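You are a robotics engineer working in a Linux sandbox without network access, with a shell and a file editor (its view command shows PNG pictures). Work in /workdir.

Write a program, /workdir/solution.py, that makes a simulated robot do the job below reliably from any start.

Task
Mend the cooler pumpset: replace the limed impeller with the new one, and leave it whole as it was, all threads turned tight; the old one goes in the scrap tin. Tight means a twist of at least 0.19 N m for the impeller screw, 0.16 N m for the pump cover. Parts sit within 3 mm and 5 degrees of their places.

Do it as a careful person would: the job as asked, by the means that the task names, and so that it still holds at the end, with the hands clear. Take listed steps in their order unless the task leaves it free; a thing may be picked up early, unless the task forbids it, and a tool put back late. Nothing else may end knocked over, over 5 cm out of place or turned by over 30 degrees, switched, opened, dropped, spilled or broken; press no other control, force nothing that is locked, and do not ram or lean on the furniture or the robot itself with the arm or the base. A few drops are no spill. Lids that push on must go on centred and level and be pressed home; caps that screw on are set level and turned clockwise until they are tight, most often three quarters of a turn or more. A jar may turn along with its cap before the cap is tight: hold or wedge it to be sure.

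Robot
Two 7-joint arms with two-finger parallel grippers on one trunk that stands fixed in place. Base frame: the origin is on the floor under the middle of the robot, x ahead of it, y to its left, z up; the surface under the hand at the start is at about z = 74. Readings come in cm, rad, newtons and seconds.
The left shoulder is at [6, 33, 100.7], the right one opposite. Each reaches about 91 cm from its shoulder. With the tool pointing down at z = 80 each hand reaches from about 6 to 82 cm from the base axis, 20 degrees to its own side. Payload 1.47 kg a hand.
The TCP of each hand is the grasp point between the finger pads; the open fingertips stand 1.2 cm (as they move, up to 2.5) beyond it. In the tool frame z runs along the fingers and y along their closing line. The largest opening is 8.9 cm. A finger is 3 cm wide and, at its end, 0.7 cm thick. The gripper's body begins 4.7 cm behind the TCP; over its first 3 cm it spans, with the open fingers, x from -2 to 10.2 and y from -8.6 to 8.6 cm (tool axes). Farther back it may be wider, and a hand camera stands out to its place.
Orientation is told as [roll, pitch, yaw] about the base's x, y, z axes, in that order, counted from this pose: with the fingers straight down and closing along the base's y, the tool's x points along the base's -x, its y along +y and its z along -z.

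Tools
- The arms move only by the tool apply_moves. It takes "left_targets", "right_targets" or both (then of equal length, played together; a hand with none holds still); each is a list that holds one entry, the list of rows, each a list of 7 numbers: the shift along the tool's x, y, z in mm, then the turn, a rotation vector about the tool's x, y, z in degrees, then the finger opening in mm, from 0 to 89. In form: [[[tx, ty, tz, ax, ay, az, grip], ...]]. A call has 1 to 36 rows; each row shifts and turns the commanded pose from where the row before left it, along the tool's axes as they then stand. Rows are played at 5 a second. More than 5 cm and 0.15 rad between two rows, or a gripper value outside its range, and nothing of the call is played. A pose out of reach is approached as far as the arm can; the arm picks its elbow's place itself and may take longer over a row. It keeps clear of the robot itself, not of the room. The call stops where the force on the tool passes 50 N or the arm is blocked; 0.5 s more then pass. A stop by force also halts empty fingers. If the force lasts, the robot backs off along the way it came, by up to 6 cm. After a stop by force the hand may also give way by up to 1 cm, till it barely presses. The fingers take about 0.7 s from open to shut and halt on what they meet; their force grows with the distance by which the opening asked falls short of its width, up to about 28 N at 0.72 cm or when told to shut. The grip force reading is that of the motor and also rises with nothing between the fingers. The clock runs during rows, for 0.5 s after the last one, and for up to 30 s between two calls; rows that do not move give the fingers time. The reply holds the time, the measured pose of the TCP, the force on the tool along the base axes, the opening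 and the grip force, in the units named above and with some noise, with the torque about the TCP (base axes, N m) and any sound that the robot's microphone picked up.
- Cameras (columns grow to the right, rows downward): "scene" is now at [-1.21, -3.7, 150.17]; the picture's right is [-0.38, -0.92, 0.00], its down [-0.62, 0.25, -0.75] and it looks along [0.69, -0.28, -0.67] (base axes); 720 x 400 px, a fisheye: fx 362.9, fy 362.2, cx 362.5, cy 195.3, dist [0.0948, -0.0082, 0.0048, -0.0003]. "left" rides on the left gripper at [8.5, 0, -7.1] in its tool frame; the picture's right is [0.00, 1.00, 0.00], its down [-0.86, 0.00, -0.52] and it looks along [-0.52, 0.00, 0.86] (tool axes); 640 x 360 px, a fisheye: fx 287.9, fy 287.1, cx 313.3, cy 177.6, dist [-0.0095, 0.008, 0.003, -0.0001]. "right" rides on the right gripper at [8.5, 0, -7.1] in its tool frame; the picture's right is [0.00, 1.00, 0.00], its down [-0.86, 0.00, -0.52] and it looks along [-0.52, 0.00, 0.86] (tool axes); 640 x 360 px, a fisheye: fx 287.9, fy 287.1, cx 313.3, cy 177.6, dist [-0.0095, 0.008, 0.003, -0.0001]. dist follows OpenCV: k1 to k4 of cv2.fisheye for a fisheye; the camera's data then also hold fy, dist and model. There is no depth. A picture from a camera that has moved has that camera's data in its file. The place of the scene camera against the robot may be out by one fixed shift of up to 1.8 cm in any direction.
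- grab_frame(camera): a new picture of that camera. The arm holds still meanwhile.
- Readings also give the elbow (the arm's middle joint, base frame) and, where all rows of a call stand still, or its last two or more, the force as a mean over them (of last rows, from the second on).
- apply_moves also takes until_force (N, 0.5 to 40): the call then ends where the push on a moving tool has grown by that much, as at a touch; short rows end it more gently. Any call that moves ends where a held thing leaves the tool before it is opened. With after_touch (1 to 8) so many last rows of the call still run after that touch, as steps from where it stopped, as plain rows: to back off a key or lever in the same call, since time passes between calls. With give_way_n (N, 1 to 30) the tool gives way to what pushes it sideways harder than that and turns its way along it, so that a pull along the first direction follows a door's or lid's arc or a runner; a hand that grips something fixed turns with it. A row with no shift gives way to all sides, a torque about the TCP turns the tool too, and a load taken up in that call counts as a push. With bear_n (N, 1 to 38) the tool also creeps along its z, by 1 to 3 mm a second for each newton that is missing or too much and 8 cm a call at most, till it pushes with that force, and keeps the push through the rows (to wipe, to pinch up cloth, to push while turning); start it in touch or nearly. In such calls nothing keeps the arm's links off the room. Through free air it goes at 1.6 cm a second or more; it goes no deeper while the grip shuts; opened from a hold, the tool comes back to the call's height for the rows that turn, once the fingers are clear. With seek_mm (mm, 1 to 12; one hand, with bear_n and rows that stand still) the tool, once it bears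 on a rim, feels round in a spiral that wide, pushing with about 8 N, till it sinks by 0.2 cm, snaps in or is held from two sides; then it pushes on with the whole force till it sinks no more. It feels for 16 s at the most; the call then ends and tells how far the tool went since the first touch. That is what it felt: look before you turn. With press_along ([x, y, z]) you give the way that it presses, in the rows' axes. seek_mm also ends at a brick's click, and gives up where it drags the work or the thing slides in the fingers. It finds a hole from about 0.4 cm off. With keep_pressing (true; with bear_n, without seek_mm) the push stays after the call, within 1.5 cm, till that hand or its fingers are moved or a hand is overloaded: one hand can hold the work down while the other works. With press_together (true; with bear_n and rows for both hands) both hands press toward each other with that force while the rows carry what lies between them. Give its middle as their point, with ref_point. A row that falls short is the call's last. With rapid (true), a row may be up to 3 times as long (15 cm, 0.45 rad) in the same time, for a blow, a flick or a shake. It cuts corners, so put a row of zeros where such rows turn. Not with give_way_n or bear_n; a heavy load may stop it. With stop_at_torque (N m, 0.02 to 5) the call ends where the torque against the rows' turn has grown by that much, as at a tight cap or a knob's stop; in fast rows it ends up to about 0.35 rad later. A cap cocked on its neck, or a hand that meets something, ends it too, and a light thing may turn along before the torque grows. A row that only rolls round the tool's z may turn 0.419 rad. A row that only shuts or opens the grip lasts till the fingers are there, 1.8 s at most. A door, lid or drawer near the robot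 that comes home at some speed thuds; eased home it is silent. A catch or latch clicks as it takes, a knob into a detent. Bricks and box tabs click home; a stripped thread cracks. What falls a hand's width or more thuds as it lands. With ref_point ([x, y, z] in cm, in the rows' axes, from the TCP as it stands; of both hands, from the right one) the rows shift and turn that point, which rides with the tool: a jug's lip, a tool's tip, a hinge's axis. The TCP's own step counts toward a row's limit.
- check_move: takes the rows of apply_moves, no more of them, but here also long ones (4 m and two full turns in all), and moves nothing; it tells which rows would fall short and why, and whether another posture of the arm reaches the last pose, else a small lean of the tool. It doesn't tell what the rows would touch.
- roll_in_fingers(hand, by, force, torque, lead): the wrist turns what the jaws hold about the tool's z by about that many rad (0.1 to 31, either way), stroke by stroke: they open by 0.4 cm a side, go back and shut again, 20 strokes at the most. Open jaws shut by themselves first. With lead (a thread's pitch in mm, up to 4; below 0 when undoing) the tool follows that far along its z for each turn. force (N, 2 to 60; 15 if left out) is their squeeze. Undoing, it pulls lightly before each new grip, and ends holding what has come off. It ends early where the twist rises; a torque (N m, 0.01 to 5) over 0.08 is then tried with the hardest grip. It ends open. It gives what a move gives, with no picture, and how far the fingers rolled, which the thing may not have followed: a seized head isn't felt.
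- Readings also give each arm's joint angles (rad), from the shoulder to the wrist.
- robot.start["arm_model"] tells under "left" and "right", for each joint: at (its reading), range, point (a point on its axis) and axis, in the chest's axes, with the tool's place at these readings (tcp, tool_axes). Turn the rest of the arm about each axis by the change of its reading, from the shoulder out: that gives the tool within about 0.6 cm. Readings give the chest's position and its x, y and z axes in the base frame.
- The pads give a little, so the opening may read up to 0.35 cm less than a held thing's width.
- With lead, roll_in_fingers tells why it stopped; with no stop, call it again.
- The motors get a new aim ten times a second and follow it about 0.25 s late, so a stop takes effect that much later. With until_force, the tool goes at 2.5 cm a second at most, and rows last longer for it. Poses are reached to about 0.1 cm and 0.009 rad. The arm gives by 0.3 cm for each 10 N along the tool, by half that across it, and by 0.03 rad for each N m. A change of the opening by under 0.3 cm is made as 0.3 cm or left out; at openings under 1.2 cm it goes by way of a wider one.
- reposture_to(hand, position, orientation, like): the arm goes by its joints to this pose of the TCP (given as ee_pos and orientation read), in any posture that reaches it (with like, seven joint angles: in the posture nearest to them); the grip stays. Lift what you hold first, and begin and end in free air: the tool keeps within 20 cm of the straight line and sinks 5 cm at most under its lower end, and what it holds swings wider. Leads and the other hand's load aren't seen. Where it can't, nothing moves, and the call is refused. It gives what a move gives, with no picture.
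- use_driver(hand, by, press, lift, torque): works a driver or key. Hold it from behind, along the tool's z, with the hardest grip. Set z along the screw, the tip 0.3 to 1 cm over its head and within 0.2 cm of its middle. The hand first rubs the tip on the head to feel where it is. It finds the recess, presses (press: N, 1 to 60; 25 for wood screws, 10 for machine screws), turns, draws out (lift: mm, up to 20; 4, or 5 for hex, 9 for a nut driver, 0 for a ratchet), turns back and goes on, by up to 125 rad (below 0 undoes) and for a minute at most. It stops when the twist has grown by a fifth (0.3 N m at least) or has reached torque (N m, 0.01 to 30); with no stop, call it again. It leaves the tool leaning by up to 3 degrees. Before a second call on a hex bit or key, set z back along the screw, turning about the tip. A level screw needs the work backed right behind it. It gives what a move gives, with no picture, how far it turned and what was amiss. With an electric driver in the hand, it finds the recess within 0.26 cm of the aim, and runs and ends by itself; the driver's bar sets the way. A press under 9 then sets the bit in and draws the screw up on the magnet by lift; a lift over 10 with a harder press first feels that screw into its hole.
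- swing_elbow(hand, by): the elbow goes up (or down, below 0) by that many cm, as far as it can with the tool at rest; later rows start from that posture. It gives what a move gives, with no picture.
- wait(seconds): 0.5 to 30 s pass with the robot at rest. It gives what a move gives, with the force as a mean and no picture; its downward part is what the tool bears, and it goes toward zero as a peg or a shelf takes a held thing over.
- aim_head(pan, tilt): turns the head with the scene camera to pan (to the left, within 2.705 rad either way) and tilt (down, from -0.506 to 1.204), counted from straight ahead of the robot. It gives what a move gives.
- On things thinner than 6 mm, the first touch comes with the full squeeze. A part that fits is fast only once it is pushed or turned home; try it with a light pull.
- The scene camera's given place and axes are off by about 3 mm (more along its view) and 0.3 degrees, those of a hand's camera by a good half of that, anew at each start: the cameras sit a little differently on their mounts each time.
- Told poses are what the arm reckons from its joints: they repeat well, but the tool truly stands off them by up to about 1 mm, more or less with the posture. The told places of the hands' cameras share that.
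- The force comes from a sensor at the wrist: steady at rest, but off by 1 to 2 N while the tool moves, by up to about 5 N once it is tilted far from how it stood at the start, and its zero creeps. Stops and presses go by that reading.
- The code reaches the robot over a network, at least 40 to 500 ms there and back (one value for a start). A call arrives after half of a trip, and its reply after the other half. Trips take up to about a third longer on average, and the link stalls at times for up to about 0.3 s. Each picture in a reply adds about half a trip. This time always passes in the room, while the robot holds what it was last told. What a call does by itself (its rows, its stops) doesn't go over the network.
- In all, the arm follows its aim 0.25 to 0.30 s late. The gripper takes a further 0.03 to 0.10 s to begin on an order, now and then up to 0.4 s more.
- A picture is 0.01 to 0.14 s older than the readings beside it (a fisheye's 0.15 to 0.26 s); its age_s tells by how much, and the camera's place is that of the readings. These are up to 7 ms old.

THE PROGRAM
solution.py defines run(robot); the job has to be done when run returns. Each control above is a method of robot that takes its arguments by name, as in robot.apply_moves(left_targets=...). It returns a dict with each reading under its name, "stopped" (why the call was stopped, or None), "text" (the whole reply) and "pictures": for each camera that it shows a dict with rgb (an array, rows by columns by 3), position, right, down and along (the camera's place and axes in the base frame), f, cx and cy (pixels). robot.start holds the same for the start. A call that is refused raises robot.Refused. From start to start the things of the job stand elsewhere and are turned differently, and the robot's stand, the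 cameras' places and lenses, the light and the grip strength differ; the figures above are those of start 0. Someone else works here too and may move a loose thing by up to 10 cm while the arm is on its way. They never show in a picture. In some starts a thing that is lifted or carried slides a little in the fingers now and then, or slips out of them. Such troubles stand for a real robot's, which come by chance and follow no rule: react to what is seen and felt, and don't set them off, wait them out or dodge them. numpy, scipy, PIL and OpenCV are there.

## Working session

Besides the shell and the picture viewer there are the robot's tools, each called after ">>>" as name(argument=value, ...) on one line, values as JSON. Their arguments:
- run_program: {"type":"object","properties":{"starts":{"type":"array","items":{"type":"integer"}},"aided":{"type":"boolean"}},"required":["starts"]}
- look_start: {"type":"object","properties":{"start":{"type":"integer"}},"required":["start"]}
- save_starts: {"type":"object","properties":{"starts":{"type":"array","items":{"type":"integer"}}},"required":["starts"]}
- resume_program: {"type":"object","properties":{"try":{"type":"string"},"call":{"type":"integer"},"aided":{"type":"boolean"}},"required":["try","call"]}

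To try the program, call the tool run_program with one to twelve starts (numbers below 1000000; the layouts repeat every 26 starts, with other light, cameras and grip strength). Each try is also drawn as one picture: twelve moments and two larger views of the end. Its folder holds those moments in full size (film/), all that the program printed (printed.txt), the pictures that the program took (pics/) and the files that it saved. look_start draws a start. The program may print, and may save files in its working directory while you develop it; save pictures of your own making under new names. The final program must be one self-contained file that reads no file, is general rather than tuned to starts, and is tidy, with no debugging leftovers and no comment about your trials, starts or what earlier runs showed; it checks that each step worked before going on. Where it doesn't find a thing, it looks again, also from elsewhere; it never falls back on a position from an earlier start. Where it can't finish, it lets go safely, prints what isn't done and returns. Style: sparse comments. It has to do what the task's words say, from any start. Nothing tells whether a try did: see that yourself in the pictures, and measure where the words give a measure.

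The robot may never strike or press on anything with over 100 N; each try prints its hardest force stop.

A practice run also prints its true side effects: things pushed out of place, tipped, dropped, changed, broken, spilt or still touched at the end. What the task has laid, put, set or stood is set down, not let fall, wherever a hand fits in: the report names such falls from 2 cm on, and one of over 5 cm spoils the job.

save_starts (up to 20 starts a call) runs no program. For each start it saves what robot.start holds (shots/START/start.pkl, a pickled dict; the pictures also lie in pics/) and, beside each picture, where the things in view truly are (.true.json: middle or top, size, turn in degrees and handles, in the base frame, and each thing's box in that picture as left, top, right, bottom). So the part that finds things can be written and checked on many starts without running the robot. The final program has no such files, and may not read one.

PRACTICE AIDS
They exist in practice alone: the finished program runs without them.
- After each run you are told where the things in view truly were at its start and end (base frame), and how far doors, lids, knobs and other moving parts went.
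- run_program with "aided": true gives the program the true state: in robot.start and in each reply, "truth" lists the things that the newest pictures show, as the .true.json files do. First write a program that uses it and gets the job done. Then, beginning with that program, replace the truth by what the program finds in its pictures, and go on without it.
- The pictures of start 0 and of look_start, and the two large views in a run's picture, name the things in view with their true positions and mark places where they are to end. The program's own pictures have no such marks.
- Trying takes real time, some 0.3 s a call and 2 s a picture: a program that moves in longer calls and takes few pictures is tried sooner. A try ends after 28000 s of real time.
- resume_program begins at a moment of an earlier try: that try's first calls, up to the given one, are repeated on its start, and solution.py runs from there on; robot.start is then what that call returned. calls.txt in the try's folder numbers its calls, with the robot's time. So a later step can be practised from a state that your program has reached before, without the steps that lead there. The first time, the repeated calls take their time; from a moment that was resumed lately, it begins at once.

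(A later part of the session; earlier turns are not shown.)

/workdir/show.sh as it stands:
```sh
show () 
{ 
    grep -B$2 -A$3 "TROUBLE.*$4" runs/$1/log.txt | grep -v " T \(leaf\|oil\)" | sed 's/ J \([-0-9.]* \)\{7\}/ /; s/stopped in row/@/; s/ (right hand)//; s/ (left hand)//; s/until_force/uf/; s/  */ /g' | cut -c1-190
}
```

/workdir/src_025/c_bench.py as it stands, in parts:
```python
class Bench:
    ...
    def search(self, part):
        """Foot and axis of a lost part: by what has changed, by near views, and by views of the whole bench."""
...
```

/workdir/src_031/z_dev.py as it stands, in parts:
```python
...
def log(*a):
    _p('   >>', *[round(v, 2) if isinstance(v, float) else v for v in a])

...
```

View /workdir/runs/033_start407/film.png

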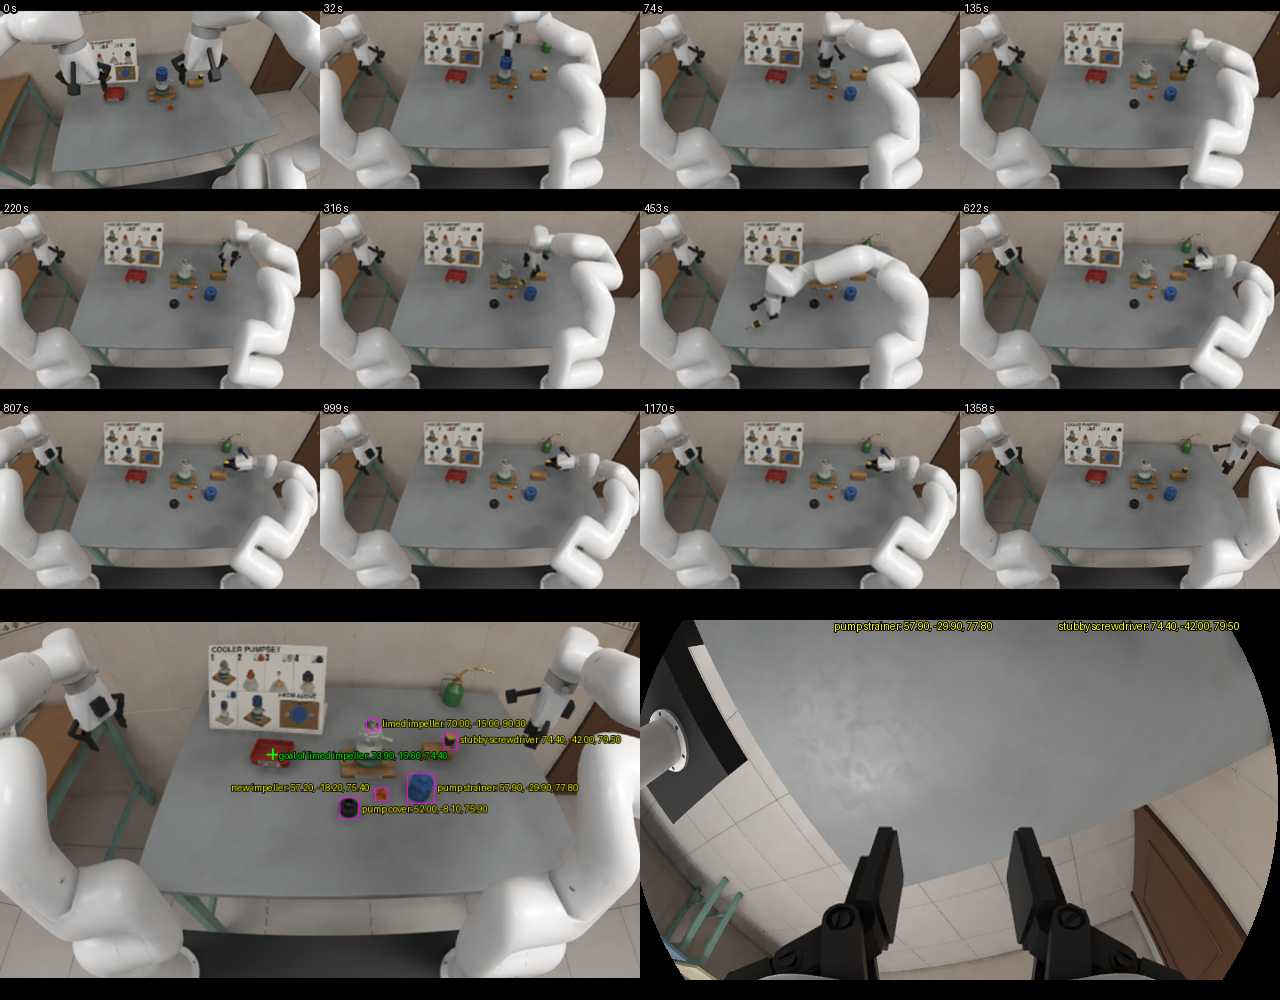

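```bash
cd /workdir && for d in runs/02[5-9]_* runs/03*; do [ -f $d/log.txt ] && python3 - $d <<'E'
import sys,re
d=sys.argv[1]
seqs=[];cur=None
for l in open(d+'/log.txt'):
    m=re.search(r'>> hole (\S+) \[(.*)\] (\S+)',l)
    if m:
        sh=[float(x) for x in m.group(2).split()]
        if not any(sh): cur=[m.group(1)]; seqs.append(cur)
        cur.append(m.group(3))
    m=re.search(r'>> sink (\S+)',l)
    if m and cur is not None: cur.append('s'+m.group(1))
for s in seqs:
    if len(s)>3: print(d[5:], ' '.join(s[:22]), len(s))
E
done
```

```text
027_start364 screwdriver 4.57 4.71 0.43 4
027_start365 screwdriver 4.1 4.31 4.23 4.33 4.31 4.34 4.31 4.33 4.3 4.32 4.3 4.32 4.32 4.3 4.32 4.32 4.3 4.32 4.31 4.3 4.3 38
027_start365 screw 1.0 1.05 0.58 4
027_start366 screwdriver 3.77 4.36 4.34 4.34 4.34 4.33 4.34 4.34 4.33 4.33 4.33 4.35 4.35 4.33 4.33 4.36 4.35 4.32 4.34 4.34 4.34 38
027_start366 screwdriver 4.05 4.59 4.46 4.44 4.63 4.65 4.68 4.64 4.65 4.64 4.65 4.67 4.64 4.64 4.63 4.64 4.66 4.63 4.65 4.64 4.61 38
027_start366 screwdriver 4.69 4.7 4.58 4.08 4.67 4.69 4.71 4.69 4.69 4.67 4.71 4.67 4.69 4.69 4.69 4.68 4.68 4.72 4.71 4.71 4.71 38
027_start366 screwdriver 4.71 4.7 4.09 4.09 4.7 4.68 4.7 4.7 4.69 4.7 4.69 4.68 4.71 4.69 4.7 4.71 4.7 4.69 4.7 4.71 4.72 38
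027_start366 screwdriver 4.7 4.69 4.09 4.56 4.67 4.7 4.69 4.69 4.68 4.72 4.68 4.68 4.69 4.69 4.67 4.69 4.69 4.67 4.69 4.68 4.68 32
027_start368 screwdriver 3.88 4.47 4.51 4.52 4.53 4.49 4.52 4.55 4.54 4.54 4.53 4.52 4.51 4.53 4.53 4.52 4.52 4.55 4.54 4.53 4.53 38
027_start372 screwdriver 4.67 4.68 4.43 4.36 4.66 4.66 4.66 4.65 4.66 4.66 4.67 4.65 4.66 4.67 4.66 4.67 4.66 4.66 4.67 4.66 4.68 38
027_start372 screwdriver 4.68 4.68 4.68 4.1 4.67 4.67 4.67 4.66 4.66 4.68 4.67 4.69 4.65 4.66 4.69 4.66 4.67 4.68 4.67 4.67 4.68 38
027_start372 screwdriver 4.56 4.68 4.67 3.09 5
027_start375 screwdriver 4.35 4.33 4.34 4.34 4.34 4.02 4.2 4.33 4.33 4.32 4.34 4.33 4.33 4.33 4.33 4.34 4.32 4.34 4.33 4.35 4.33 38
027_start375 screwdriver 4.36 4.45 4.6 4.63 4.61 4.62 4.0 4.63 4.62 4.62 4.62 4.63 4.61 4.62 4.61 4.6 4.63 4.64 4.64 4.62 4.63 38
027_start376 screwdriver 4.64 4.64 4.63 0.36 5
027_start376 screwdriver 4.46 4.57 4.53 4.54 4.46 2.19 7
027_start376 screwdriver 4.39 4.24 4.41 4.39 4.41 4.41 3.78 4.3 4.4 4.4 4.41 4.39 4.38 4.39 4.4 4.4 17
027_start378 screwdriver 4.83 4.83 4.82 4.81 4.8 4.24 4.23 4.77 4.82 4.84 4.82 4.82 4.82 4.82 4.82 4.81 4.82 4.82 4.82 4.82 4.8 38
027_start378 screwdriver 4.21 4.83 4.79 4.8 4.79 4.2 4.21 4.82 4.79 4.8 4.78 4.81 4.79 4.79 4.8 4.8 4.79 4.79 4.82 4.79 4.8 30
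027_start378 screwdriver 4.51 4.53 4.52 4.5 4.49 4.51 4.52 4.5 4.5 4.51 4.5 4.5 4.49 4.49 4.51 4.49 4.51 4.48 4.49 4.5 4.49 38
027_start378 screwdriver 4.72 4.72 4.72 4.73 4.73 4.71 4.27 4.73 4.73 4.73 4.74 4.73 4.72 4.73 4.74 4.72 4.72 4.71 4.74 4.73 4.72 38
027_start378 screwdriver 4.71 4.72 4.72 4.71 4.71 4.55 4.61 4.71 4.7 4.71 4.71 4.72 4.72 4.71 4.73 4.72 4.72 4.7 4.71 4.71 4.71 38
027_start378 screwdriver 4.64 4.7 4.73 4.7 4.71 4.57 4.61 4.71 4.69 4.71 4.7 4.7 4.69 4.71 4.69 4.72 4.69 4.71 4.69 4.7 4.68 30
027_start384 screwdriver 4.06 3.69 4.23 4.21 4.22 4.22 4.22 4.24 4.22 4.23 4.22 4.22 4.22 4.22 4.21 4.22 4.21 4.23 4.22 4.22 4.22 38
027_start389 screwdriver 3.29 3.79 2.67 4
032_start417 screwdriver 2.69 s2.69 s0.02 4
033_start401 screwdriver 2.03 s2.03 s2.03 s2.03 s2.03 6
033_start407 screwdriver 4.2 4.8 4.68 4.21 4.21 4.82 4.8 4.81 4.79 4.81 4.8 4.79 4.78 4.8 4.82 4.81 4.78 4.81 4.78 4.81 4.79 38
033_start407 screwdriver 4.03 4.64 4.64 4.02 4.03 4.62 4.63 4.64 4.63 4.62 4.63 4.63 4.63 4.63 4.64 4.62 4.63 4.63 4.63 4.65 4.65 38
033_start407 screwdriver 4.46 4.66 4.67 4.06 4.63 4.66 4.66 4.64 4.66 4.66 4.67 4.64 4.66 4.65 4.65 4.65 4.65 4.65 4.65 4.64 4.64 38
033_start417 screwdriver 1.48 s1.47 s1.44 s1.47 s1.47 6
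033_start417 screwdriver 1.7 s1.7 s1.72 s1.72 s1.72 6
```

```bash
cd /workdir && source show.sh; show 033_start417 40 22 "fingers missed" | grep -v "route"; echo; echo ======; show 033_start417 10 22 "has slid" | grep -v "route"
```

```text
74 t337.0 R r20 [69.09, -37.28, 88.91] [-0.1 -0.3 89.2] F [-1.4, -0.6, 6.0] Tz 0.06 w 3.12 
 T stubby screwdriver [69.6, -35.4, 83.3] tilt 84 yaw 75.0 rel [-1.86 -0.47 5.62]
75 t344.9 R r36 {'uf': 5.85} [69.01, -37.07, 83.85] [ 0. -0.1 89.2] F [0.2, -0.3, 0.6] Tz -0.02 w 3.12 @ 35: TOUCH
 T stubby screwdriver [69.6, -33.2, 80.5] tilt 89 yaw 81.0 rel [-3.87 -0.54 3.36]
76 t346.7 R r13 {'uf': 5.85} [69.01, -37.07, 83.85] [ 0. -0.1 89.2] F [0.1, 0.2, 0.4] Tz 0.0 w 3.12 @ 4: TOUCH
77 t364.1 R r3 {'bear_n': 5, 'seek_mm': 5} [69.41, -37.45, 83.43] [-0.4 -0.4 92.6] F [0.8, 2.5, 3.5] Tz -0.04 w 3.12 the right tool went since the first touch: [0.4, -0.36, -0.42]
 T stubby screwdriver [69.8, -33.4, 80.5] tilt 90 yaw 84.0 rel [-4.01 -0.55 2.96]
 >> hole screwdriver [0. 0. 0.] 1.48
78 t366.2 R r14 {'uf': 8.78} [69.34, -37.57, 83.42] [-0.4 -0.1 92.7] F [0.9, 0.6, 0.7] Tz -0.01 w 3.12 @ 6: TOUCH
 T stubby screwdriver [69.7, -33.5, 80.5] tilt 90 yaw 85.0 rel [-4.04 -0.53 2.93]
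 >> sink 1.47
79 t370.7 R r18 {'bear_n': 5.85, 'press_along': [0.006999942126381125, 0.006999770628499304, 0.9999510008102275]} [69.35, -37.6, 83.41] [-0.5 -0.3 92.9] F [0.0, 1.5, 4.1] Tz -0.02 w 3.12 
80 t372.8 R r14 {'uf': 8.78} [69.33, -37.67, 83.39] [-0.4 -0.5 93. ] F [-0.1, 1.5, 0.7] Tz -0.01 w 3.12 @ 6: TOUCH
 T stubby screwdriver [69.7, -33.6, 80.5] tilt 90 yaw 85.0 rel [-4.02 -0.56 2.93]
 >> sink 1.44
81 t377.3 R r18 {'bear_n': 5.85, 'press_along': [0.004999978681058878, 0.008999765128123388, 0.999947000815957]} [69.46, -37.66, 83.41] [-0.1 -0.1 92.7] F [-0.8, 0.3, 4.8] Tz 0.01 w 3.12 
 T stubby screwdriver [69.8, -33.6, 80.5] tilt 90 yaw 85.0 rel [-4.03 -0.53 2.92]
82 t379.4 R r14 {'uf': 8.78} [69.41, -37.67, 83.42] [ 0. -0.3 92.9] F [-0.2, 0.4, 0.3] Tz -0.01 w 3.12 @ 6: TOUCH
 T stubby screwdriver [69.7, -33.6, 80.5] tilt 90 yaw 85.0 rel [-4.04 -0.49 2.94]
 >> sink 1.47
83 t383.9 R r18 {'bear_n': 5.85, 'press_along': [0.0019999979595615807, 0.0019999939595669964, 0.9999960000081618]} [69.57, -37.72, 83.42] [-0.6 -0.1 92.6] F [2.2, -0.7, 3.6] Tz -0.05 w 3.12
 T stubby screwdriver [70.0, -33.7, 80.5] tilt 90 yaw 84.0 rel [-3.99 -0.58 2.93]
84 t386.1 R r14 {'uf': 8.78} [69.56, -37.73, 83.42] [-0.5 -0.2 92.7] F [-0.3, 0.1, 0.3] Tz -0.01 w 3.12 @ 6: TOUCH
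 T stubby screwdriver [69.9, -33.7, 80.5] tilt 90 yaw 85.0 rel [-4. -0.5 2.94]
 >> sink 1.47
85 t388.2 R r5 [69.62, -37.73, 89.6] [-0.6 -0.2 92.7] F [0.2, 0.1, -0.3] Tz -0.01 w 4.77 
 T stubby screwdriver [70.2, -33.7, 80.4] tilt 100 yaw 86.0 
 >> STEP loosen_screw
 >> plan screwdriver Pose(p=array([ 68.98, -37.06, 81.95]), yaw=np.float64(-270.67071646424586), tilt=array([-0., 0., 0.]))
86 t390.6 R r7 [68.94, -37.13, 87.89] [ 0. -0.3 89.2] F [0.1, 0.0, -0.3] Tz -0.01 w 5.43 
87 grab_frame {'camera': 'right'}
 >> sight screwdriver [ 70.01 -39.13 74.76] 0.41
 >> flats 28.4
88 t392.9 R r4 [70.01, -39.19, 87.66] [ 0.1 -0.2 118.5] F [-0.1, 0.4, -0.4] Tz -0.01 w 5.43 
89 t396.2 R r12 {'uf': 5.0} [70.06, -39.17, 81.93] [ 0.1 -0.3 118.6] F [0.3, 0.1, -0.1] Tz 0.01 w 5.43 
90 t397.9 R r1 [70.1, -39.18, 81.9] [ 0.1 -0.2 118.6] F [-0.1, 0.0, -0.1] Tz -0.01 w 0.0 
 T stubby screwdriver [70.2, -33.5, 80.4] tilt 100 yaw 58.0 rel [-4.93 -2.81 1.51]
91 t399.2 R r1 [70.1, -39.18, 81.91] [ 0.1 -0.2 118.6] F [0.0, 0.2, -0.1] Tz -0.01 w 1.6 
 >> TROUBLE the fingers missed the screwdriver
92 t402.7 R r12 [66.78, -40.07, 91.88] [ 0. -0.2 14.6] F [0.3, 0.1, -0.2] Tz 0.0 w 8.87 
93 grab_frame {'camera': 'right'}
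 T impeller screw [65.0, -10.0, 91.4] tilt 0 yaw -90.0 
 T limed impeller [65.0, -10.0, 90.3] tilt 0 yaw -90.0 
94 t406.0 R r9 [70.38, -42.64, 91.82] [-0.1 0. 94.6] F [0.1, 0.1, -0.2] Tz -0.02 w 8.87 
95 grab_frame {'camera': 'right'}
96 t409.2 R r9 [73.51, -39.51, 91.95] [ 0. 0.1 174.4] F [0.0, -0.1, -0.3] Tz -0.01 w 8.87 
97 grab_frame {'camera': 'right'}
 >> find screwdriver [ 70.1 -39.18 81.72] [ 71.66 -29.09 79.68] [-0.4 -0.91 0.13] 0.61
98 t413.8 R r6 [72.31, -35.57, 90.7] [ -0.1 0. 177.8] F [0.1, 0.0, -0.2] Tz -0.02 w 8.87 
99 grab_frame {'camera': 'right'}
100 t417.1 R r9 [69.28, -38.85, 90.69] [ 0. -0.1 97.8] F [0.2, 0.3, -0.3] Tz -0.02 w 8.87 
101 grab_frame {'camera': 'right'}
102 t420.5 R r9 [65.49, -36.52, 90.7] [ 0. 0. 17.7] F [0.2, 0.2, -0.3] Tz -0.01 w 8.87 
103 grab_frame {'camera': 'right'}
 >> check screwdriver [ 68.83 -35.43 80.56] [ 71.67 -29.19 79.8 ] [-0.4 -0.91 0.12] 0.62

======
223 t731.9 R r5 [68.98, -37.07, 81.96] [ 0.1 0. -95.3] F [0.4, 0.0, -0.2] Tz -0.01 w 3.12 
 T stubby screwdriver [68.7, -36.9, 79.5] tilt 83 yaw 173.0 rel [ 0.14 -0.3 2.46]
224 t734.0 R r6 [68.9, -37.12, 87.18] [ 0. 0. -95.3] F [0.5, 0.1, -1.2] Tz -0.02 w 3.12 
 T stubby screwdriver [68.6, -37.0, 82.8] tilt 83 yaw 180.0 rel [ 0.09 -0.31 4.38]
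225 t738.8 R r19 [65.03, -10.12, 102.51] [ 0.2 0.1 -8.8] F [0.2, 0.2, -1.0] Tz -0.02 w 3.12 
 T stubby screwdriver [65.0, -10.4, 98.2] tilt 83 yaw -93.0 rel [-0.02 -0.3 4.31]
226 t740.8 R r7 {'uf': 3.0} [65.0, -10.11, 101.17] [ 0.2 0.1 -8.8] F [0.4, 0.1, 0.0] Tz -0.01 w 3.12 @ 6: TOUCH
 T stubby screwdriver [65.0, -10.3, 96.8] tilt 83 yaw -93.0 rel [-0.04 -0.21 4.37]
227 t742.2 R r7 {'uf': 3.0} [65.0, -10.11, 101.17] [ 0.2 0.1 -8.8] F [0.5, 0.1, 0.1] Tz -0.02 w 3.12 @ 3: TOUCH
 >> TROUBLE the screwdriver has slid in the fingers
228 t747.0 R r19 [68.95, -37.15, 88.5] [ -0.2 0. -95.3] F [0.3, 0.0, -0.9] Tz -0.01 w 3.12 
 T stubby screwdriver [68.7, -36.9, 84.4] tilt 83 yaw 173.0 rel [ 0.23 -0.26 4.1 ]
229 t755.1 R r36 {'uf': 5.85} [68.99, -37.17, 83.68] [ -0.1 0. -95.3] F [0.0, 0.0, -0.1] Tz -0.02 w 3.12 @ 36: TOUCH
 T stubby screwdriver [68.7, -37.0, 79.5] tilt 83 yaw 174.0 rel [ 0.14 -0.3 4.18]
230 t756.9 R r12 {'uf': 5.85} [68.98, -37.17, 83.68] [ -0.1 0. -95.3] F [0.1, 0.0, -0.1] Tz -0.01 w 3.12 @ 5: TOUCH
231 t774.4 R r3 {'bear_n': 5, 'seek_mm': 5} [68.8, -37.15, 83.65] [ 0.7 -0.7 -95.3] F [2.5, 0.7, 3.1] Tz -0.01 w 3.12 the right tool went since the first touch: [-0.19, 0.01, 0.0]
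 T stubby screwdriver [68.6, -37.0, 79.5] tilt 84 yaw -179.0 rel [ 0.18 -0.26 4.15]
 >> hole screwdriver [0. 0. 0.] 1.7
232 t776.4 R r15 {'uf': 8.78} [68.8, -37.13, 83.65] [ 0.7 -0.8 -95.3] F [0.4, -0.4, 0.4] Tz -0.01 w 3.12 @ 5: TOUCH
 >> sink 1.7
233 t780.8 R r18 {'bear_n': 5.85, 'press_along': [0.011999711295009284, -0.011998847326163744, 0.9998560069288377]} [68.88, -37.14, 83.67] [ 0.7 -0.8 -95.3] F [-0.5, -0.1, 4.3] Tz -0.02 w 3.
 T stubby screwdriver [68.7, -37.0, 79.5] tilt 84 yaw -178.0 rel [ 0.18 -0.24 4.17]
234 t782.8 R r15 {'uf': 8.78} [68.88, -37.13, 83.67] [ 0.6 -0.7 -95.3] F [-0.2, 0.0, 0.7] Tz -0.02 w 3.12 @ 5: TOUCH
 T stubby screwdriver [68.6, -37.0, 79.5] tilt 84 yaw -179.0 rel [ 0.15 -0.34 4.17]
 >> sink 1.72
235 t787.2 R r18 {'bear_n': 5.85, 'press_along': [0.013999541911949276, -0.011998535398820741, 0.9998300095388912]} [68.9, -37.16, 83.67] [ 0.6 -0.7 -95.3] F [-0.9, 0.2, 5.2] Tz -0.02 w 3.12
 T stubby screwdriver [68.7, -37.0, 79.5] tilt 84 yaw -179.0 rel [ 0.19 -0.26 4.17]
236 t789.3 R r15 {'uf': 8.78} [68.89, -37.16, 83.67] [ 0.7 -0.7 -95.3] F [-0.1, 0.1, 0.2] Tz -0.02 w 3.12 @ 6: TOUCH
 >> sink 1.72
237 t793.7 R r18 {'bear_n': 5.85, 'press_along': [0.011999711264961674, -0.010998985517844553, 0.9998675058462176]} [68.9, -37.16, 83.67] [ 0.6 -0.7 -95.3] F [-0.6, 0.1, 4.2] Tz -0.01 w 3.12
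238 t795.7 R r15 {'uf': 8.78} [68.89, -37.16, 83.67] [ 0.7 -0.7 -95.3] F [-0.2, 0.0, 0.6] Tz -0.02 w 3.12 @ 5: TOUCH
```

```bash
cd /workdir && source show.sh; show 033_start417 60 3 "does not turn" | grep -v "route" | cut -c1-230
```

```text
48 t133.5 R r1 [68.98, -37.06, 82.0] [ 0.1 0.1 89.3] F [-0.4, 0.2, 0.0] Tz 0.0 w 3.44 
49 t134.7 R r2 [68.87, -37.05, 82.02] [-0.9 0.1 89.3] F [10.4, -0.2, -0.3] Tz 0.0 w 3.44 
 T stubby screwdriver [69.0, -36.6, 79.6] tilt 83 yaw 88.0 rel [-0.46 -0.09 2.42]
50 t136.1 R r2 [69.08, -37.06, 82.0] [ 0.9 0.1 89.3] F [-9.0, 0.3, 3.7] Tz -0.01 w 3.44 
 T stubby screwdriver [69.1, -36.6, 79.5] tilt 83 yaw 103.0 rel [-0.47 -0.05 2.5 ]
51 t137.1 R r1 [68.98, -37.06, 82.01] [ 0. 0.1 89.3] F [0.3, 0.1, -0.2] Tz 0.0 w 3.44 
 T stubby screwdriver [69.0, -36.6, 79.5] tilt 83 yaw 96.0 rel [-0.47 -0.01 2.51]
 >> rock [ 68.98 -37.06 82. ] [ 68.87 -37.05 82.02] [ 69.08 -37.06 82. ]
52 t140.1 R r8 [69.02, -37.03, 82.05] [ 0.1 -0.1 179.5] F [0.2, 0.2, 1.5] Tz 0.0 w 3.12 
 T stubby screwdriver [69.0, -36.6, 79.5] tilt 84 yaw 89.0 rel [-0.02 -0.43 2.55]
53 t141.4 R r2 [68.96, -37.15, 82.04] [ -0.5 -0.2 179.6] F [0.6, 4.5, 0.7] Tz 0.01 w 3.12 
 T stubby screwdriver [69.0, -36.7, 79.5] tilt 83 yaw 90.0 rel [ 0.05 -0.43 2.54]
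54 t142.8 R r2 [68.93, -36.98, 82.04] [ 0.5 -0.2 179.2] F [0.5, -3.8, 0.8] Tz -0.01 w 3.12 
 T stubby screwdriver [69.0, -36.5, 79.5] tilt 84 yaw 89.0 rel [ 0.07 -0.5 2.54]
55 t143.9 R r1 [68.99, -37.01, 82.04] [ 0.1 -0.2 179.5] F [-0.6, -0.3, 0.5] Tz 0.0 w 3.12 
 >> rock [ 69.02 -37.03 82.05] [ 68.96 -37.15 82.04] [ 68.93 -36.98 82.04]
56 t146.7 R r5 [69.02, -37.06, 81.96] [ 0.1 -0.1 179.4] F [-0.1, 0.3, 0.0] Tz -0.01 w 3.12 
 T stubby screwdriver [69.0, -36.6, 79.5] tilt 83 yaw 90.0 rel [-0.02 -0.46 2.46]
57 t148.8 R r6 [68.97, -37.01, 87.18] [ 0.1 -0.1 179.5] F [0.1, 0.1, -1.1] Tz -0.01 w 3.12 
 T stubby screwdriver [69.0, -36.6, 81.8] tilt 84 yaw 96.0 rel [ 0.04 -0.42 5.38]
58 t154.3 R r23 [65.01, -10.08, 102.46] [-0.1 0.1 -9.1] F [0.0, 0.0, -1.1] Tz 0.0 w 3.12 
 T stubby screwdriver [66.1, -10.5, 97.1] tilt 84 yaw -28.0 rel [-1.15 -0.23 5.36]
59 t156.6 R r7 {'uf': 3.0} [65.07, -10.11, 99.96] [-0.1 -0.1 -8.7] F [1.1, -0.2, -0.7] Tz 0.0 w 3.12 
 T stubby screwdriver [66.2, -10.5, 94.5] tilt 84 yaw -27.0 rel [-1.17 -0.2 5.46]
60 t158.0 R r3 [65.05, -10.08, 99.97] [-0.1 -0.1 -8.7] F [1.4, -0.6, -0.6] Tz 0.0 w 3.12 
 T stubby screwdriver [66.2, -10.5, 94.6] tilt 84 yaw -27.0 rel [-1.19 -0.23 5.37]
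61 t217.5 R use_driver {'by': -2.44, 'press': 10, 'lift': 4} [64.17, -9.24, 97.79] [ -1.3 -3.3 114.4] F [0.1, 0.1, -1.0] Tz 0.0 w 3.12 the bit has slid off the head turned: 0.0 stopped: the 
 T stubby screwdriver [64.0, -7.5, 92.5] tilt 83 yaw 95.0 rel [-1.35 -0.44 5.39]
 >> tip [-0.82 1.32 0.12]
62 t222.3 R r19 [64.76, -10.15, 102.42] [ 0. 0.1 -8.7] F [0.0, 0.2, -1.5] Tz 0.0 w 3.12 
 T stubby screwdriver [65.9, -10.6, 97.0] tilt 84 yaw -27.0 rel [-1.2 -0.27 5.42]
63 t224.6 R r7 {'uf': 3.0} [64.85, -10.13, 99.95] [ 0. 0.1 -8.7] F [0.4, -0.1, -0.8] Tz 0.0 w 3.12 
 T stubby screwdriver [66.0, -10.6, 94.6] tilt 84 yaw -27.0 rel [-1.21 -0.29 5.35]
64 t226.1 R r3 [64.86, -10.12, 99.95] [ 0. 0.1 -8.8] F [0.2, 0.0, -1.1] Tz 0.0 w 3.12 
 T stubby screwdriver [66.0, -10.5, 94.6] tilt 84 yaw -27.0 rel [-1.2 -0.2 5.35]
65 t250.4 R use_driver {'by': -2.44, 'press': 10, 'lift': 4} [64.07, -9.44, 97.87] [ -2.2 -3.1 157.8] F [0.3, 0.2, -1.2] Tz 0.0 w 3.12 the bit has slid off the head turned: -0.628 stopped: t
 T stubby screwdriver [62.9, -8.2, 92.6] tilt 82 yaw 137.0 rel [-1.27 -0.5 5.37]
 >> tip [-1.15 1.08 0.21]
66 t254.7 R r17 [65.01, -10.14, 102.5] [ 0.2 0.1 -9. ] F [0.1, 0.1, -1.2] Tz 0.0 w 3.12 
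 T stubby screwdriver [66.2, -10.5, 97.1] tilt 84 yaw -26.0 rel [-1.24 -0.19 5.4 ]
67 t257.0 R r7 {'uf': 3.0} [64.99, -10.15, 99.89] [ 0.2 0.1 -9. ] F [0.3, 0.3, -1.3] Tz 0.0 w 3.12 
 T stubby screwdriver [66.2, -10.5, 94.5] tilt 84 yaw -26.0 rel [-1.26 -0.17 5.39]
68 t258.5 R r3 [65.02, -10.06, 99.95] [-0.3 0.1 -8.5] F [0.0, 0.1, -1.2] Tz -0.01 w 3.12 
 T stubby screwdriver [66.2, -10.5, 94.6] tilt 84 yaw -27.0 rel [-1.24 -0.23 5.35]
69 t304.7 R use_driver {'by': -2.44, 'press': 10, 'lift': 4} [64.05, -9.39, 97.78] [ -1.9 -3.8 122.2] F [0.2, 0.4, -1.2] Tz -0.01 w 3.12 the bit has slid off the head turned: 0.0 stopped: th
 T stubby screwdriver [63.6, -7.6, 92.5] tilt 82 yaw 103.0 rel [-1.4 -0.4 5.4]
 >> tip [-0.97 1.25 0.12]
70 t309.5 R r19 [64.8, -10.15, 102.47] [-0.1 0.2 -8.8] F [0.0, 0.1, -1.3] Tz 0.0 w 3.12 
 T stubby screwdriver [66.0, -10.6, 97.1] tilt 84 yaw -27.0 rel [-1.28 -0.25 5.37]
71 t311.8 R r7 {'uf': 3.0} [64.79, -10.21, 99.94] [-0.1 0.2 -8.8] F [0.2, 0.2, -1.0] Tz -0.01 w 3.12 
 T stubby screwdriver [66.0, -10.6, 94.6] tilt 84 yaw -26.0 rel [-1.28 -0.19 5.34]
72 t313.2 R r3 [64.74, -10.15, 99.93] [-0.1 -0.3 -8.8] F [0.2, 0.2, -0.9] Tz -0.01 w 3.12 
 T stubby screwdriver [66.1, -10.6, 94.2] tilt 84 yaw -27.0 rel [-1.38 -0.23 5.74]
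73 t332.1 R use_driver {'by': -2.44, 'press': 10, 'lift': 4} [64.39, -9.13, 98.02] [ -2.1 -3.5 106.9] F [0.3, 0.2, -0.9] Tz -0.01 w 3.12 the bit has slid off the head turned: -0.087 stopped:
 T stubby screwdriver [64.4, -7.1, 92.4] tilt 82 yaw 88.0 rel [-1.59 -0.39 5.75]
 >> tip [-0.46 1.48 0.36]
 >> TROUBLE the screwdriver does not turn the screw
74 t337.0 R r20 [69.09, -37.28, 88.91] [-0.1 -0.3 89.2] F [-1.4, -0.6, 6.0] Tz 0.06 w 3.12 
 T stubby screwdriver [69.6, -35.4, 83.3] tilt 84 yaw 75.0 rel [-1.86 -0.47 5.62]
```

```bash
cd /workdir && cat src/b_arm.py; python3 drv2.py 033 | head -90
```

```text
@dataclass
class Pose:
    """TCP place, turn about the vertical (not wrapped) and a level rotation vector that tilts the tool."""
    p: np.ndarray
    yaw: float
    tilt: np.ndarray = field(default_factory=lambda: np.zeros(3))

    @property
    def axes(self):
        turn = Rotation.from_rotvec(self.tilt, degrees=True) * Rotation.from_euler('z', self.yaw, degrees=True)
        return turn.as_matrix() * [-1, 1, -1]

    def beyond(self, length):
        return self.p + length * self.axes[:, 2]

    def placing(self, offset, point):
        """The same attitude, with the point at that offset in the tool frame."""
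        return replace(self, p=point - self.axes @ offset)

    def raised(self, height):
        return replace(self, p=self.p + height * UP)

    def toward(self, other, share):
        return Pose(*(a + share * (b - a) for a, b in zip(vars(self).values(), vars(other).values())))

    def share(self, goal, now):
        """How much of the way to the goal lies behind the third pose."""
        way, gone = (np.append(pose.p - self.p, 0.05 * (pose.yaw - self.yaw)) for pose in (goal, now))
        return gone @ way / (way @ way + 1e-9)

    def to_base(self, points):
        return points @ self.axes.T + self.p


def pitched(yaw, pitch):
    """An attitude with the fingers closing level and the hand leaning toward its camera's side."""
    return Pose(np.zeros(3), yaw, -pitch * heading(yaw + 90))


class Load:
    """How a part lies in the hand. The slant of its axis counts from the hand's, toward the camera."""

    def __init__(self, part, pose, foot, axis=UP):
        self.part, self.yaw = part, pose.yaw
        self.foot = (foot - pose.p) @ pose.axes * [1, 0, 1]
        x, y, z = axis @ pose.axes
        self.slant, self.skew = np.degrees(np.arctan2(x + 1e-6, -z)), abs(y)

    def balls(self):
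        slant = np.radians(self.slant)
        points = self.part.hull(self.foot, np.array([np.sin(slant), 0, -np.cos(slant)]))
        return np.column_stack([points, np.zeros(len(points))])


def hand_balls(opening):
    """Balls in the tool frame that cover the hand, as rows of x, y, z, radius; the first eight are the fingers."""
    half = opening / 2
    finger = [(-0.8, half + 0.3, 1.8, 0.7), (0.8, half + 0.3, 1.8, 0.7), (0, half + 0.7, -1.0, 1.6),
              (0, half + 1.9, -4.5, 2.2), (0, 2.5, -10.0, 4.0)]
    return np.array([(x, side * y, z, r) for x, y, z, r in finger for side in (-1, 1)]
                    + [(0, 0, -10.5, 4.4), (0, 0, -16, 4.8), (0, 0, -24, 6.5),
                       (8.5, 0, -7.0, 2.6), (5, 0, -10, 2.2)])


class Link:
    """The robot, with its latest readings."""

    def __init__(self, robot):
        self.robot, self.last = robot, robot.start

    def call(self, name, **arguments):
        try:
            reply = getattr(self.robot, name)(**arguments)
        except self.robot.Refused as refusal:
            raise Trouble(f'{name} was refused: {refusal}')
        if 'left_ee_pos' in reply:
            self.last = reply
        return reply

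    def picture(self, camera):
        return self.call('grab_frame', camera=camera)['pictures'][camera]


class Arm:
    REACH, SAFE_REACH = 64.4, 63.0  # the second leaves the arm room to give way at a touch

    def __init__(self, link, name):
        self.link, self.name = link, name
        self.side = 1 if name == 'left' else -1
        self.shoulder = np.array([6.0, 33.0 * self.side, 100.7])
        self.opening = min(self.width, 8.9)
        self.load, self.parked, self.mishaps = None, False, []
        self.resync()

    def read(self, key):
        return np.array(self.link.last[f'{self.name}_{key}'], float)

    @property
    def width(self):
        return float(self.read('grip_width'))

    @property
    def z(self):
        return float(self.read('ee_pos')[2])

    @property
    def hang(self):
        return float(np.linalg.norm(self.load.foot)) if self.load else 2.5

    @property
    def pose(self):
        p = self.read('ee_pos')
        turn = Rotation.from_euler('xyz', self.read('orientation'))
        axis = turn.apply(UP)
        tilt = unit(np.cross(UP, axis)) * np.degrees(np.arctan2(np.hypot(*axis[:2]), axis[2]))
        yaw = (Rotation.from_rotvec(-tilt, degrees=True) * turn).as_rotvec(degrees=True)[2]
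        rough = self.bearing(p) + self.side * np.degrees(self.read('joint angles')[6] + np.pi)
        return Pose(p, yaw + 360 * round((rough - yaw) / 360), tilt)

    def resync(self):
        self.aim, self.readings = self.pose, 1

    def bearing(self, p):
        return float(np.degrees(np.arctan2(p[1] - self.shoulder[1], p[0] - self.shoulder[0])))

    def yaws(self, p):
        """The lowest and highest yaw that the last joint allows at this place."""
        return sorted(self.bearing(p) + self.side * spin for spin in (30, 330))

    def stretch(self, pose):
        """Distance from the shoulder to the wrist."""
        flange, axis = pose.beyond(-24.7), pose.axes[:, 2]
        back = self.shoulder - flange
        return float(np.linalg.norm(back - 7.6 * unit(back - axis * (back @ axis))))

    def misgiving(self, pose):
        """How near the pose comes to those in which the arm was held up."""
        mark = np.array([8.0, 0, -24.0])
        return sum(max(10 - np.linalg.norm(pose.to_base(mark) - other.to_base(mark)), 0) for other in self.mishaps)

    def strain(self, pose):
        """How far the wrist would be from where it has room: off the trunk and both shoulders, and within reach."""
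        flange, stretch = pose.beyond(-24.7), self.stretch(pose)
        return self.misgiving(pose) + max(stretch - self.REACH, 39 - stretch, 22 - flange[0],
                                          28 - apart(flange, self.shoulder * [1, -1, 1]), 0)

    def held_up(self, why):
        self.mishaps.append(self.pose)
        return Trouble(why)

    def within_reach(self, pose, reach=REACH):
        """The pose, leaned about the lowest point of hand and load as far as the reach demands."""
        outward = heading(self.bearing(pose.p) - 90)
        for lean in np.arange(0, 50, 0.5):
            leaned = replace(pose, tilt=pose.tilt + lean * outward).placing(self.hang * UP, pose.beyond(self.hang))
            if self.stretch(leaned) <= reach:
                return leaned
        raise Trouble(f'a place is out of reach of the {self.name} arm')

    def rows_between(self, a, b, step, roll):
        rolls = np.array_equal(a.tilt, b.tilt) and np.linalg.norm(b.p - a.p) < 0.3
        turn = abs(b.yaw - a.yaw) / roll if rolls else (abs(b.yaw - a.yaw) + np.linalg.norm(b.tilt - a.tilt)) / 8.0
        count = int(np.ceil(max(np.linalg.norm(b.p - a.p) / step, turn, 1)))
        poses = [a.toward(b, i / count) for i in range(count + 1)]
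        rows = []
        for first, second in zip(poses, poses[1:]):
            turn = Rotation.from_matrix(first.axes.T @ second.axes).as_rotvec(degrees=True)
            shift = 10 * (second.p - first.p) @ first.axes
            rows.append([float(v) for v in (*shift, *turn * [not rolls, not rolls, 1], 10 * self.opening)])
        return rows

    def go(self, *moves, step=4.0, roll=23.5, empty=False, **options):
        """Plays poses, finger openings and pauses (None); returns whether a stop that was asked for ended them."""
        start, rows = self.aim, []
        for move in moves:
            if isinstance(move, float):
                self.opening = move
                if move > 0:
                    self.load = None
            goal = move if isinstance(move, Pose) else self.aim
            rows += self.rows_between(self.aim, goal, step, roll)
            self.aim = goal
        for first in range(0, len(rows), 36):
            reply = self.link.call('apply_moves', **{f'{self.name}_targets': [rows[first:first + 36]]}, **options)
            if reply['stopped'] or 'out of reach' in reply['text']:
                self.aim = start.toward(self.aim, start.share(self.aim, self.pose))
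                break
        self.follow('bear_n' in options)
        self.check_load()
        if 'out of reach' in reply['text'] or reply['stopped'] and not options and not empty:
            self.resync()
            raise self.held_up(f'the {self.name} arm did not get where it should')
        return bool(reply['stopped'])

    def follow(self, lost):
        """Draws the reckoned aim toward the readings, which scatter about it by the joints' friction."""
        pose = self.pose
        pushed = np.linalg.norm(self.read('force')) > 2.0
        if lost or np.linalg.norm(pose.p - self.aim.p) > (4.0 if pushed else 0.6):
            self.resync()
        elif not pushed and abs(pose.yaw - self.aim.yaw) < 2.0:
            self.readings += 1
            self.aim = self.aim.toward(pose, max(1 / self.readings, 0.15))

    def check_load(self):
        if self.load and self.width < 0.4 * self.load.part.width:
            part, self.load = self.load.part, None
            raise part.lose(np.append(self.pose.p[:2], TABLE + 2), f'the {part.name} slipped out of the fingers')

    def holds(self, width):
        return abs(self.width - width) < 0.25

    def release(self, *moves):
        self.go(min(self.width + 1.6, 8.9), *moves, step=2.0)

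    def lower(self, goal, force=3.0, step=0.15, past=0.0, short=0.2):
        """Goes down till it is at the goal or meets something; returns how far above the goal it ended."""
        for _ in range(4):
            before = self.z
            met = self.go(goal.raised(-past), step=step, until_force=force)
            pressed = np.linalg.norm(self.read('force')) > force + 3.0
            if not met or pressed or self.z < goal.p[2] + short or self.z > before - 0.06:
                break
            step = min(step, 0.2)
        return self.z - goal.p[2]

    @property
    def twisted(self):
        joints = self.read('joint angles')
        return abs(joints[0]) > 2.2 or abs(joints[2]) > 1.6

    def unwind(self, pose):
        """Goes to the pose by the joints, with the elbow in the arm's upright plane."""
        bearing, out = self.bearing(pose.p), (apart(pose.p, self.shoulder) - 47) / 17
        like = [np.radians(-self.side * bearing), 0.8 * out, 0, 1.7 - 0.7 * out, 0, 1.4,
                np.radians(self.side * (pose.yaw - bearing) - 180)]
        orientation = Rotation.from_matrix(pose.axes * [-1, 1, -1]).as_euler('xyz')
        self.link.call('reposture_to', hand=self.name, position=pose.p.tolist(),
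                       orientation=orientation.tolist(), like=[float(v) for v in like])
        self.resync()

    def view(self, hidden=()):
        fingers = map(self.pose.to_base, finger_hulls(self.width))
        return View(self.link.picture(self.name), [*fingers, *hidden])
033_start395 L 5 off 32s from [ 0.04  0.09] to [-0.12  0.02  0.17] tilt [-0.10 -0.20] w 3.12 rel [ 0.01 -0.29  2.47] 84  turned: -2.409
033_start395 L 5 on  26s from [ 0.03  0.01] to [ 0.06  0.08 -0.09] tilt [ 0.10 -0.10] w 3.12 rel [-0.03  0.41  2.42] 83 the twist has grown turned: 2.251 
033_start395 L 5 off 32s from [-0.04  0.08] to [-0.08  0.01  0.01] tilt [-0.10  0.10] w 3.12 rel [-0.00  0.41  2.39] 83  turned: -2.426
033_start395 L 5 on  26s from [-0.03  0.02] to [ 0.00  0.08  0.02] tilt [-0.10  0.10] w 3.12 rel [ 0.02  0.37  2.49] 83 the twist has grown turned: 1.71 
033_start395 L 5 off 31s from [ 0.01  0.05] to [-0.02 -0.00  0.04] tilt [ 0.00  0.20] w 3.12 rel [-0.04  0.37  2.40] 83  turned: -2.426
033_start395 L 5 on  21s from [-0.02  0.04] to [-0.02  0.05 -0.10] tilt [-0.20 -0.10] w 3.12 rel [ 0.00  0.34  2.37] 83 the twist has grown turned: 0.332 
033_start401 L11 off 31s from [-0.00  0.06] to [-0.02 -0.04  0.17] tilt [ 0.20 -0.20] w 3.08 rel [-0.08 -0.35  2.53] 83  turned: -2.426
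033_start401 L11 on  25s from [ 0.01  0.02] to [ 0.05 -0.02 -0.05] tilt [ 0.10  0.00] w 3.08 rel [-0.13  0.41  2.38] 83 the twist has grown turned: 2.478 
033_start401 L11 off 34s from [-0.02  0.02] to [-0.09  0.15  0.13] tilt [ 0.00  0.00] w 3.11 rel [-0.15  0.42  2.43] 83  turned: -2.426
033_start401 L11 on  25s from [-0.00  0.07] to [ 0.02 -0.07 -0.08] tilt [ 0.20 -0.20] w 3.11 rel [-0.06  0.38  2.36] 83 the twist has grown turned: 2.251 
033_start401 L11 off 33s from [-0.04 -0.02] to [-0.00  0.00  0.06] tilt [-0.10  0.20] w 3.08 rel [ 0.03  0.33  2.45] 84  turned: -2.426
033_start401 L11 on  25s from [-0.07  0.02] to [ 0.07 -0.11 -0.05] tilt [ 0.20 -0.10] w 3.11 rel [-0.16 -0.38  2.41] 83 the twist has grown turned: 2.251 
033_start405 L15 off 28s from [ 0.08  0.00] to [-0.08 -0.18  0.14] tilt [-0.10 -0.20] w 3.12 rel [ 0.01 -0.42  2.51] 82  turned: -2.426
033_start405 L15 on  24s from [ 0.06  0.01] to [-0.09  0.02 -0.05] tilt [-0.20  0.10] w 3.12 rel [ 0.01 -0.43  2.40] 83 the twist has grown turned: 2.496 
033_start405 L15 off 30s from [ 0.04  0.05] to [-0.05 -0.03  0.09] tilt [-0.10  0.00] w 3.12 rel [-0.01 -0.36  2.46] 83  turned: -2.426
033_start405 L15 on  23s from [-0.04  0.07] to [-0.02 -0.02 -0.08] tilt [ 0.10  0.10] w 3.12 rel [ 0.03 -0.34  2.36] 83 the twist has grown turned: 1.955 
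033_start405 L15 off 28s from [ 0.06  0.07] to [-0.10  0.06  0.05] tilt [ 0.10  0.20] w 3.12 rel [ 0.03 -0.35  2.39] 84  turned: -2.426
033_start405 L15 on  26s from [ 0.02  0.02] to [-0.02  0.06 -0.13] tilt [-0.10  0.20] w 3.12 rel [-0.01 -0.33  2.37] 83 the twist has grown turned: 1.92 
033_start407 L17 off 26s from [ 0.00  0.00] to [-0.12 -0.00  0.12] tilt [-0.10  0.20] w 3.14 rel [ 0.01 -0.42  2.45] 83  turned: -2.426
033_start407 L17 on  23s from [-0.04  0.03] to [-0.11  0.05  0.01] tilt [ 0.00  0.10] w 3.14 rel [-0.06  0.29  2.53] 83 the twist has grown turned: 2.531 
033_start417 L 1 off 60s from [ 0.06 -0.09] to [-0.85  1.20 -1.39] tilt [-0.10 -0.10] w 3.12 rel [-1.19 -0.23  5.37] 84 the bit has slid off the head turned: 0.0 
033_start417 L 1 off 24s from [-0.15 -0.12] to [-1.19  0.96 -1.30] tilt [ 0.00  0.10] w 3.12 rel [-1.20 -0.20  5.35] 84 the bit has slid off the head turned: -0.628 
033_start417 L 1 off 46s from [ 0.00 -0.10] to [-1.00  1.14 -1.39] tilt [-0.30  0.10] w 3.12 rel [-1.24 -0.23  5.35] 84 the bit has slid off the head turned: 0.0 
033_start417 L 1 off 19s from [-0.22 -0.17] to [-0.49  1.37 -1.15] tilt [-0.10 -0.30] w 3.12 rel [-1.38 -0.23  5.74] 84 the bit has slid off the head turned: -0.087 
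033_start417 L 1 off 26s from [-0.01 -0.12] to [-0.02 -0.16  0.12] tilt [ 0.10  0.10] w 3.12 rel [-0.03 -0.17  2.43] 83  turned: -2.409
033_start417 L 1 on  23s from [-0.02 -0.07] to [-0.02 -0.17  0.00] tilt [ 0.10 -0.20] w 3.08 rel [-0.06 -0.20  2.45] 83 the twist has grown turned: 1.955 
033_start418 L 2 off 28s from [-0.01 -0.03] to [ 0.11 -0.03  0.19] tilt [ 0.80 -2.00] w 3.12 rel [ 0.02 -0.40  2.38] 84  turned: -2.426
033_start418 L 2 on  25s from [-0.04  0.02] to [ 0.23  0.09  0.04] tilt [ 1.10 -1.50] w 3.12 rel [-0.26  0.47  2.54] 81 the twist has grown turned: 2.478 
033_start418 L 2 off 30s from [ 0.03 -0.04] to [ 0.03  0.12  0.21] tilt [ 1.00 -1.50] w 3.12 rel [-0.19  0.32  2.45] 83  turned: -2.409
033_start418 L 2 on  20s from [-0.07 -0.05] to [ 0.04  0.03 -0.07] tilt [ 1.20 -1.60] w 3.12 rel [-0.10  0.35  2.37] 82 the twist has grown turned: 1.414 
033_start418 L 2 off 34s from [-0.03 -0.01] to [-0.09  0.14  0.02] tilt [ 1.20 -1.90] w 3.12 rel [-0.19  0.41  2.38] 82  turned: -2.409
033_start418 L 2 on  26s from [ 0.01 -0.02] to [ 0.10  0.11  0.01] tilt [ 1.00 -1.70] w 3.12 rel [-0.12  0.39  2.43] 81 the twist has grown turned: 1.955 
033_start420 L 4 off 31s from [ 0.02 -0.01] to [ 0.75 -0.02  0.03] tilt [ 3.20 -5.60] w 3.14 rel [-0.11 -0.41  2.43] 85  turned: -2.426
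033_start420 L 4 off 56s from [-0.18 -0.06] to [ 0.62 -0.63 -0.90] tilt [ 2.80 -5.10] w 3.14 rel [-0.07 -0.39  2.42] 85 the force on the tool passed its limit at 50 N (the readings
033_start420 L 4 off 19s from [-0.06 -0.00] to [ 0.13  0.17 -0.07] tilt [ 3.10 -5.40] w 3.07 rel [-0.19 -0.42  2.30] 86  stops so far: 1, the hardest at 50 N turned: -2.426
033_start420 L 4 on  23s from [ 0.01 -0.07] to [-0.02  0.01 -0.03] tilt [ 3.30 -5.50] w 3.14 rel [-0.01 -0.34  2.47] 87 the twist has grown stops so far: 1, the hardest at 50 N tur
033_start420 L 4 off 34s from [-0.10 -0.01] to [-0.09 -0.08  0.09] tilt [ 3.50 -5.50] w 3.14 rel [ 0.07 -0.37  2.40] 87  stops so far: 1, the hardest at 50 N turned: -2.426
033_start420 L 4 on  27s from [ 0.03  0.01] to [-0.07  0.00 -0.06] tilt [ 3.30 -5.50] w 3.14 rel [ 0.08 -0.40  2.39] 87 the twist has grown stops so far: 1, the hardest at 50 N tur
033_start420 L 4 off 34s from [-0.03 -0.01] to [-0.00  0.04  0.10] tilt [ 3.20 -5.50] w 3.14 rel [-0.04 -0.40  2.49] 87  stops so far: 1, the hardest at 50 N turned: -2.426
033_start420 L 4 on  23s from [-0.09 -0.02] to [-0.04  0.16 -0.04] tilt [ 3.40 -5.70] w 3.14 rel [ 0.06 -0.26  2.37] 89 the twist has grown stops so far: 1, the hardest at 50 N tur
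033_start422 L 6 off 68s from [ 0.07  0.04] to [ 0.07  0.07  0.12] tilt [ 0.00  0.20] w 3.13 rel [ 0.03 -0.35  2.45] 83  turned: -2.426
033_start422 L 6 on  23s from [ 0.17  0.05] to [ 0.05  0.10 -0.10] tilt [ 0.20  0.20] w 3.13 rel [ 0.04 -0.33  2.34] 84 the twist has grown turned: 2.583 
033_start422 L 6 off 28s from [ 0.10  0.10] to [ 0.06  0.10  0.15] tilt [-0.20  0.00] w 3.13 rel [-0.07 -0.42  2.46] 83  turned: -2.409
033_start422 L 6 on  26s from [ 0.01  0.09] to [-0.01  0.11  0.01] tilt [ 0.20  0.20] w 3.13 rel [ 0.07 -0.37  2.49] 83 the twist has grown turned: 1.693 
033_start422 L 6 off 27s from [ 0.07  0.05] to [-0.01  0.02  0.00] tilt [ 0.10 -0.20] w 3.13 rel [-0.00 -0.35  2.42] 83  turned: -2.426
033_start422 L 6 on  26s from [ 0.05  0.07] to [ 0.06  0.09 -0.04] tilt [ 0.00  0.20] w 3.09 rel [ 0.01 -0.38  2.46] 83 the twist has grown turned: 2.269 
033_start423 L 7 off 36s from [ 0.01  0.07] to [-0.02 -0.10  0.18] tilt [-0.10  0.10] w 3.12 rel [-0.04 -0.37  2.41] 84  turned: -2.426
033_start423 L 7 on  24s from [ 0.07  0.03] to [ 0.06  0.16 -0.06] tilt [ 0.10 -0.10] w 3.12 rel [-0.10 -0.41  2.47] 84 the twist has grown turned: 2.583 
033_start423 L 7 off 25s from [ 0.02  0.01] to [-0.13  0.01  0.15] tilt [-0.20  0.00] w 3.12 rel [-0.04 -0.39  2.48] 83  turned: -2.426
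033_start423 L 7 on  46s from [-0.00  0.11] to [ 0.02  0.17 -0.12] tilt [ 0.10  0.20] w 3.12 rel [ 0.05 -0.41  2.40] 84 the twist has grown turned: 1.414 
033_start423 L 7 off 28s from [-0.02  0.05] to [-0.17 -0.05  0.13] tilt [ 0.00  0.10] w 3.12 rel [ 0.12 -0.39  2.44] 83  turned: -2.409
033_start423 L 7 on  26s from [-0.07  0.10] to [-0.05  0.12 -0.06] tilt [ 0.00  0.10] w 3.12 rel [-0.00 -0.39  2.40] 84 the twist has grown turned: 1.902 
033_start424 L 8 off 31s from [ 0.02 -0.04] to [ 0.00 -0.07  0.11] tilt [ 0.10  0.00] w 3.13 rel [-0.01 -0.36  2.39] 83  turned: -2.409
033_start424 L 8 on  24s from [ 0.05  0.00] to [-0.09  0.06 -0.02] tilt [ 0.10  0.10] w 3.13 rel [ 0.09  0.40  2.51] 83 the twist has grown turned: 2.269 
033_start424 L 8 off 28s from [ 0.06  0.04] to [-0.15 -0.12  0.11] tilt [ 0.10  0.10] w 3.13 rel [ 0.09  0.35  2.33] 83  turned: -2.426
033_start424 L 8 on  26s from [ 0.05 -0.01] to [-0.06  0.20 -0.02] tilt [ 0.00  0.20] w 3.13 rel [ 0.10  0.40  2.43] 82 the twist has grown turned: 1.955 
033_start424 L 8 off 30s from [ 0.06  0.11] to [-0.01 -0.06  0.13] tilt [ 0.10  0.10] w 3.13 rel [ 0.10  0.29  2.38] 84  turned: -2.426
033_start424 L 8 on  43s from [ 0.07  0.03] to [-0.11  0.15 -0.03] tilt [ 0.00 -0.10] w 3.15 rel [ 0.01  0.47  2.48] 82 the twist has grown turned: 0.07 
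```

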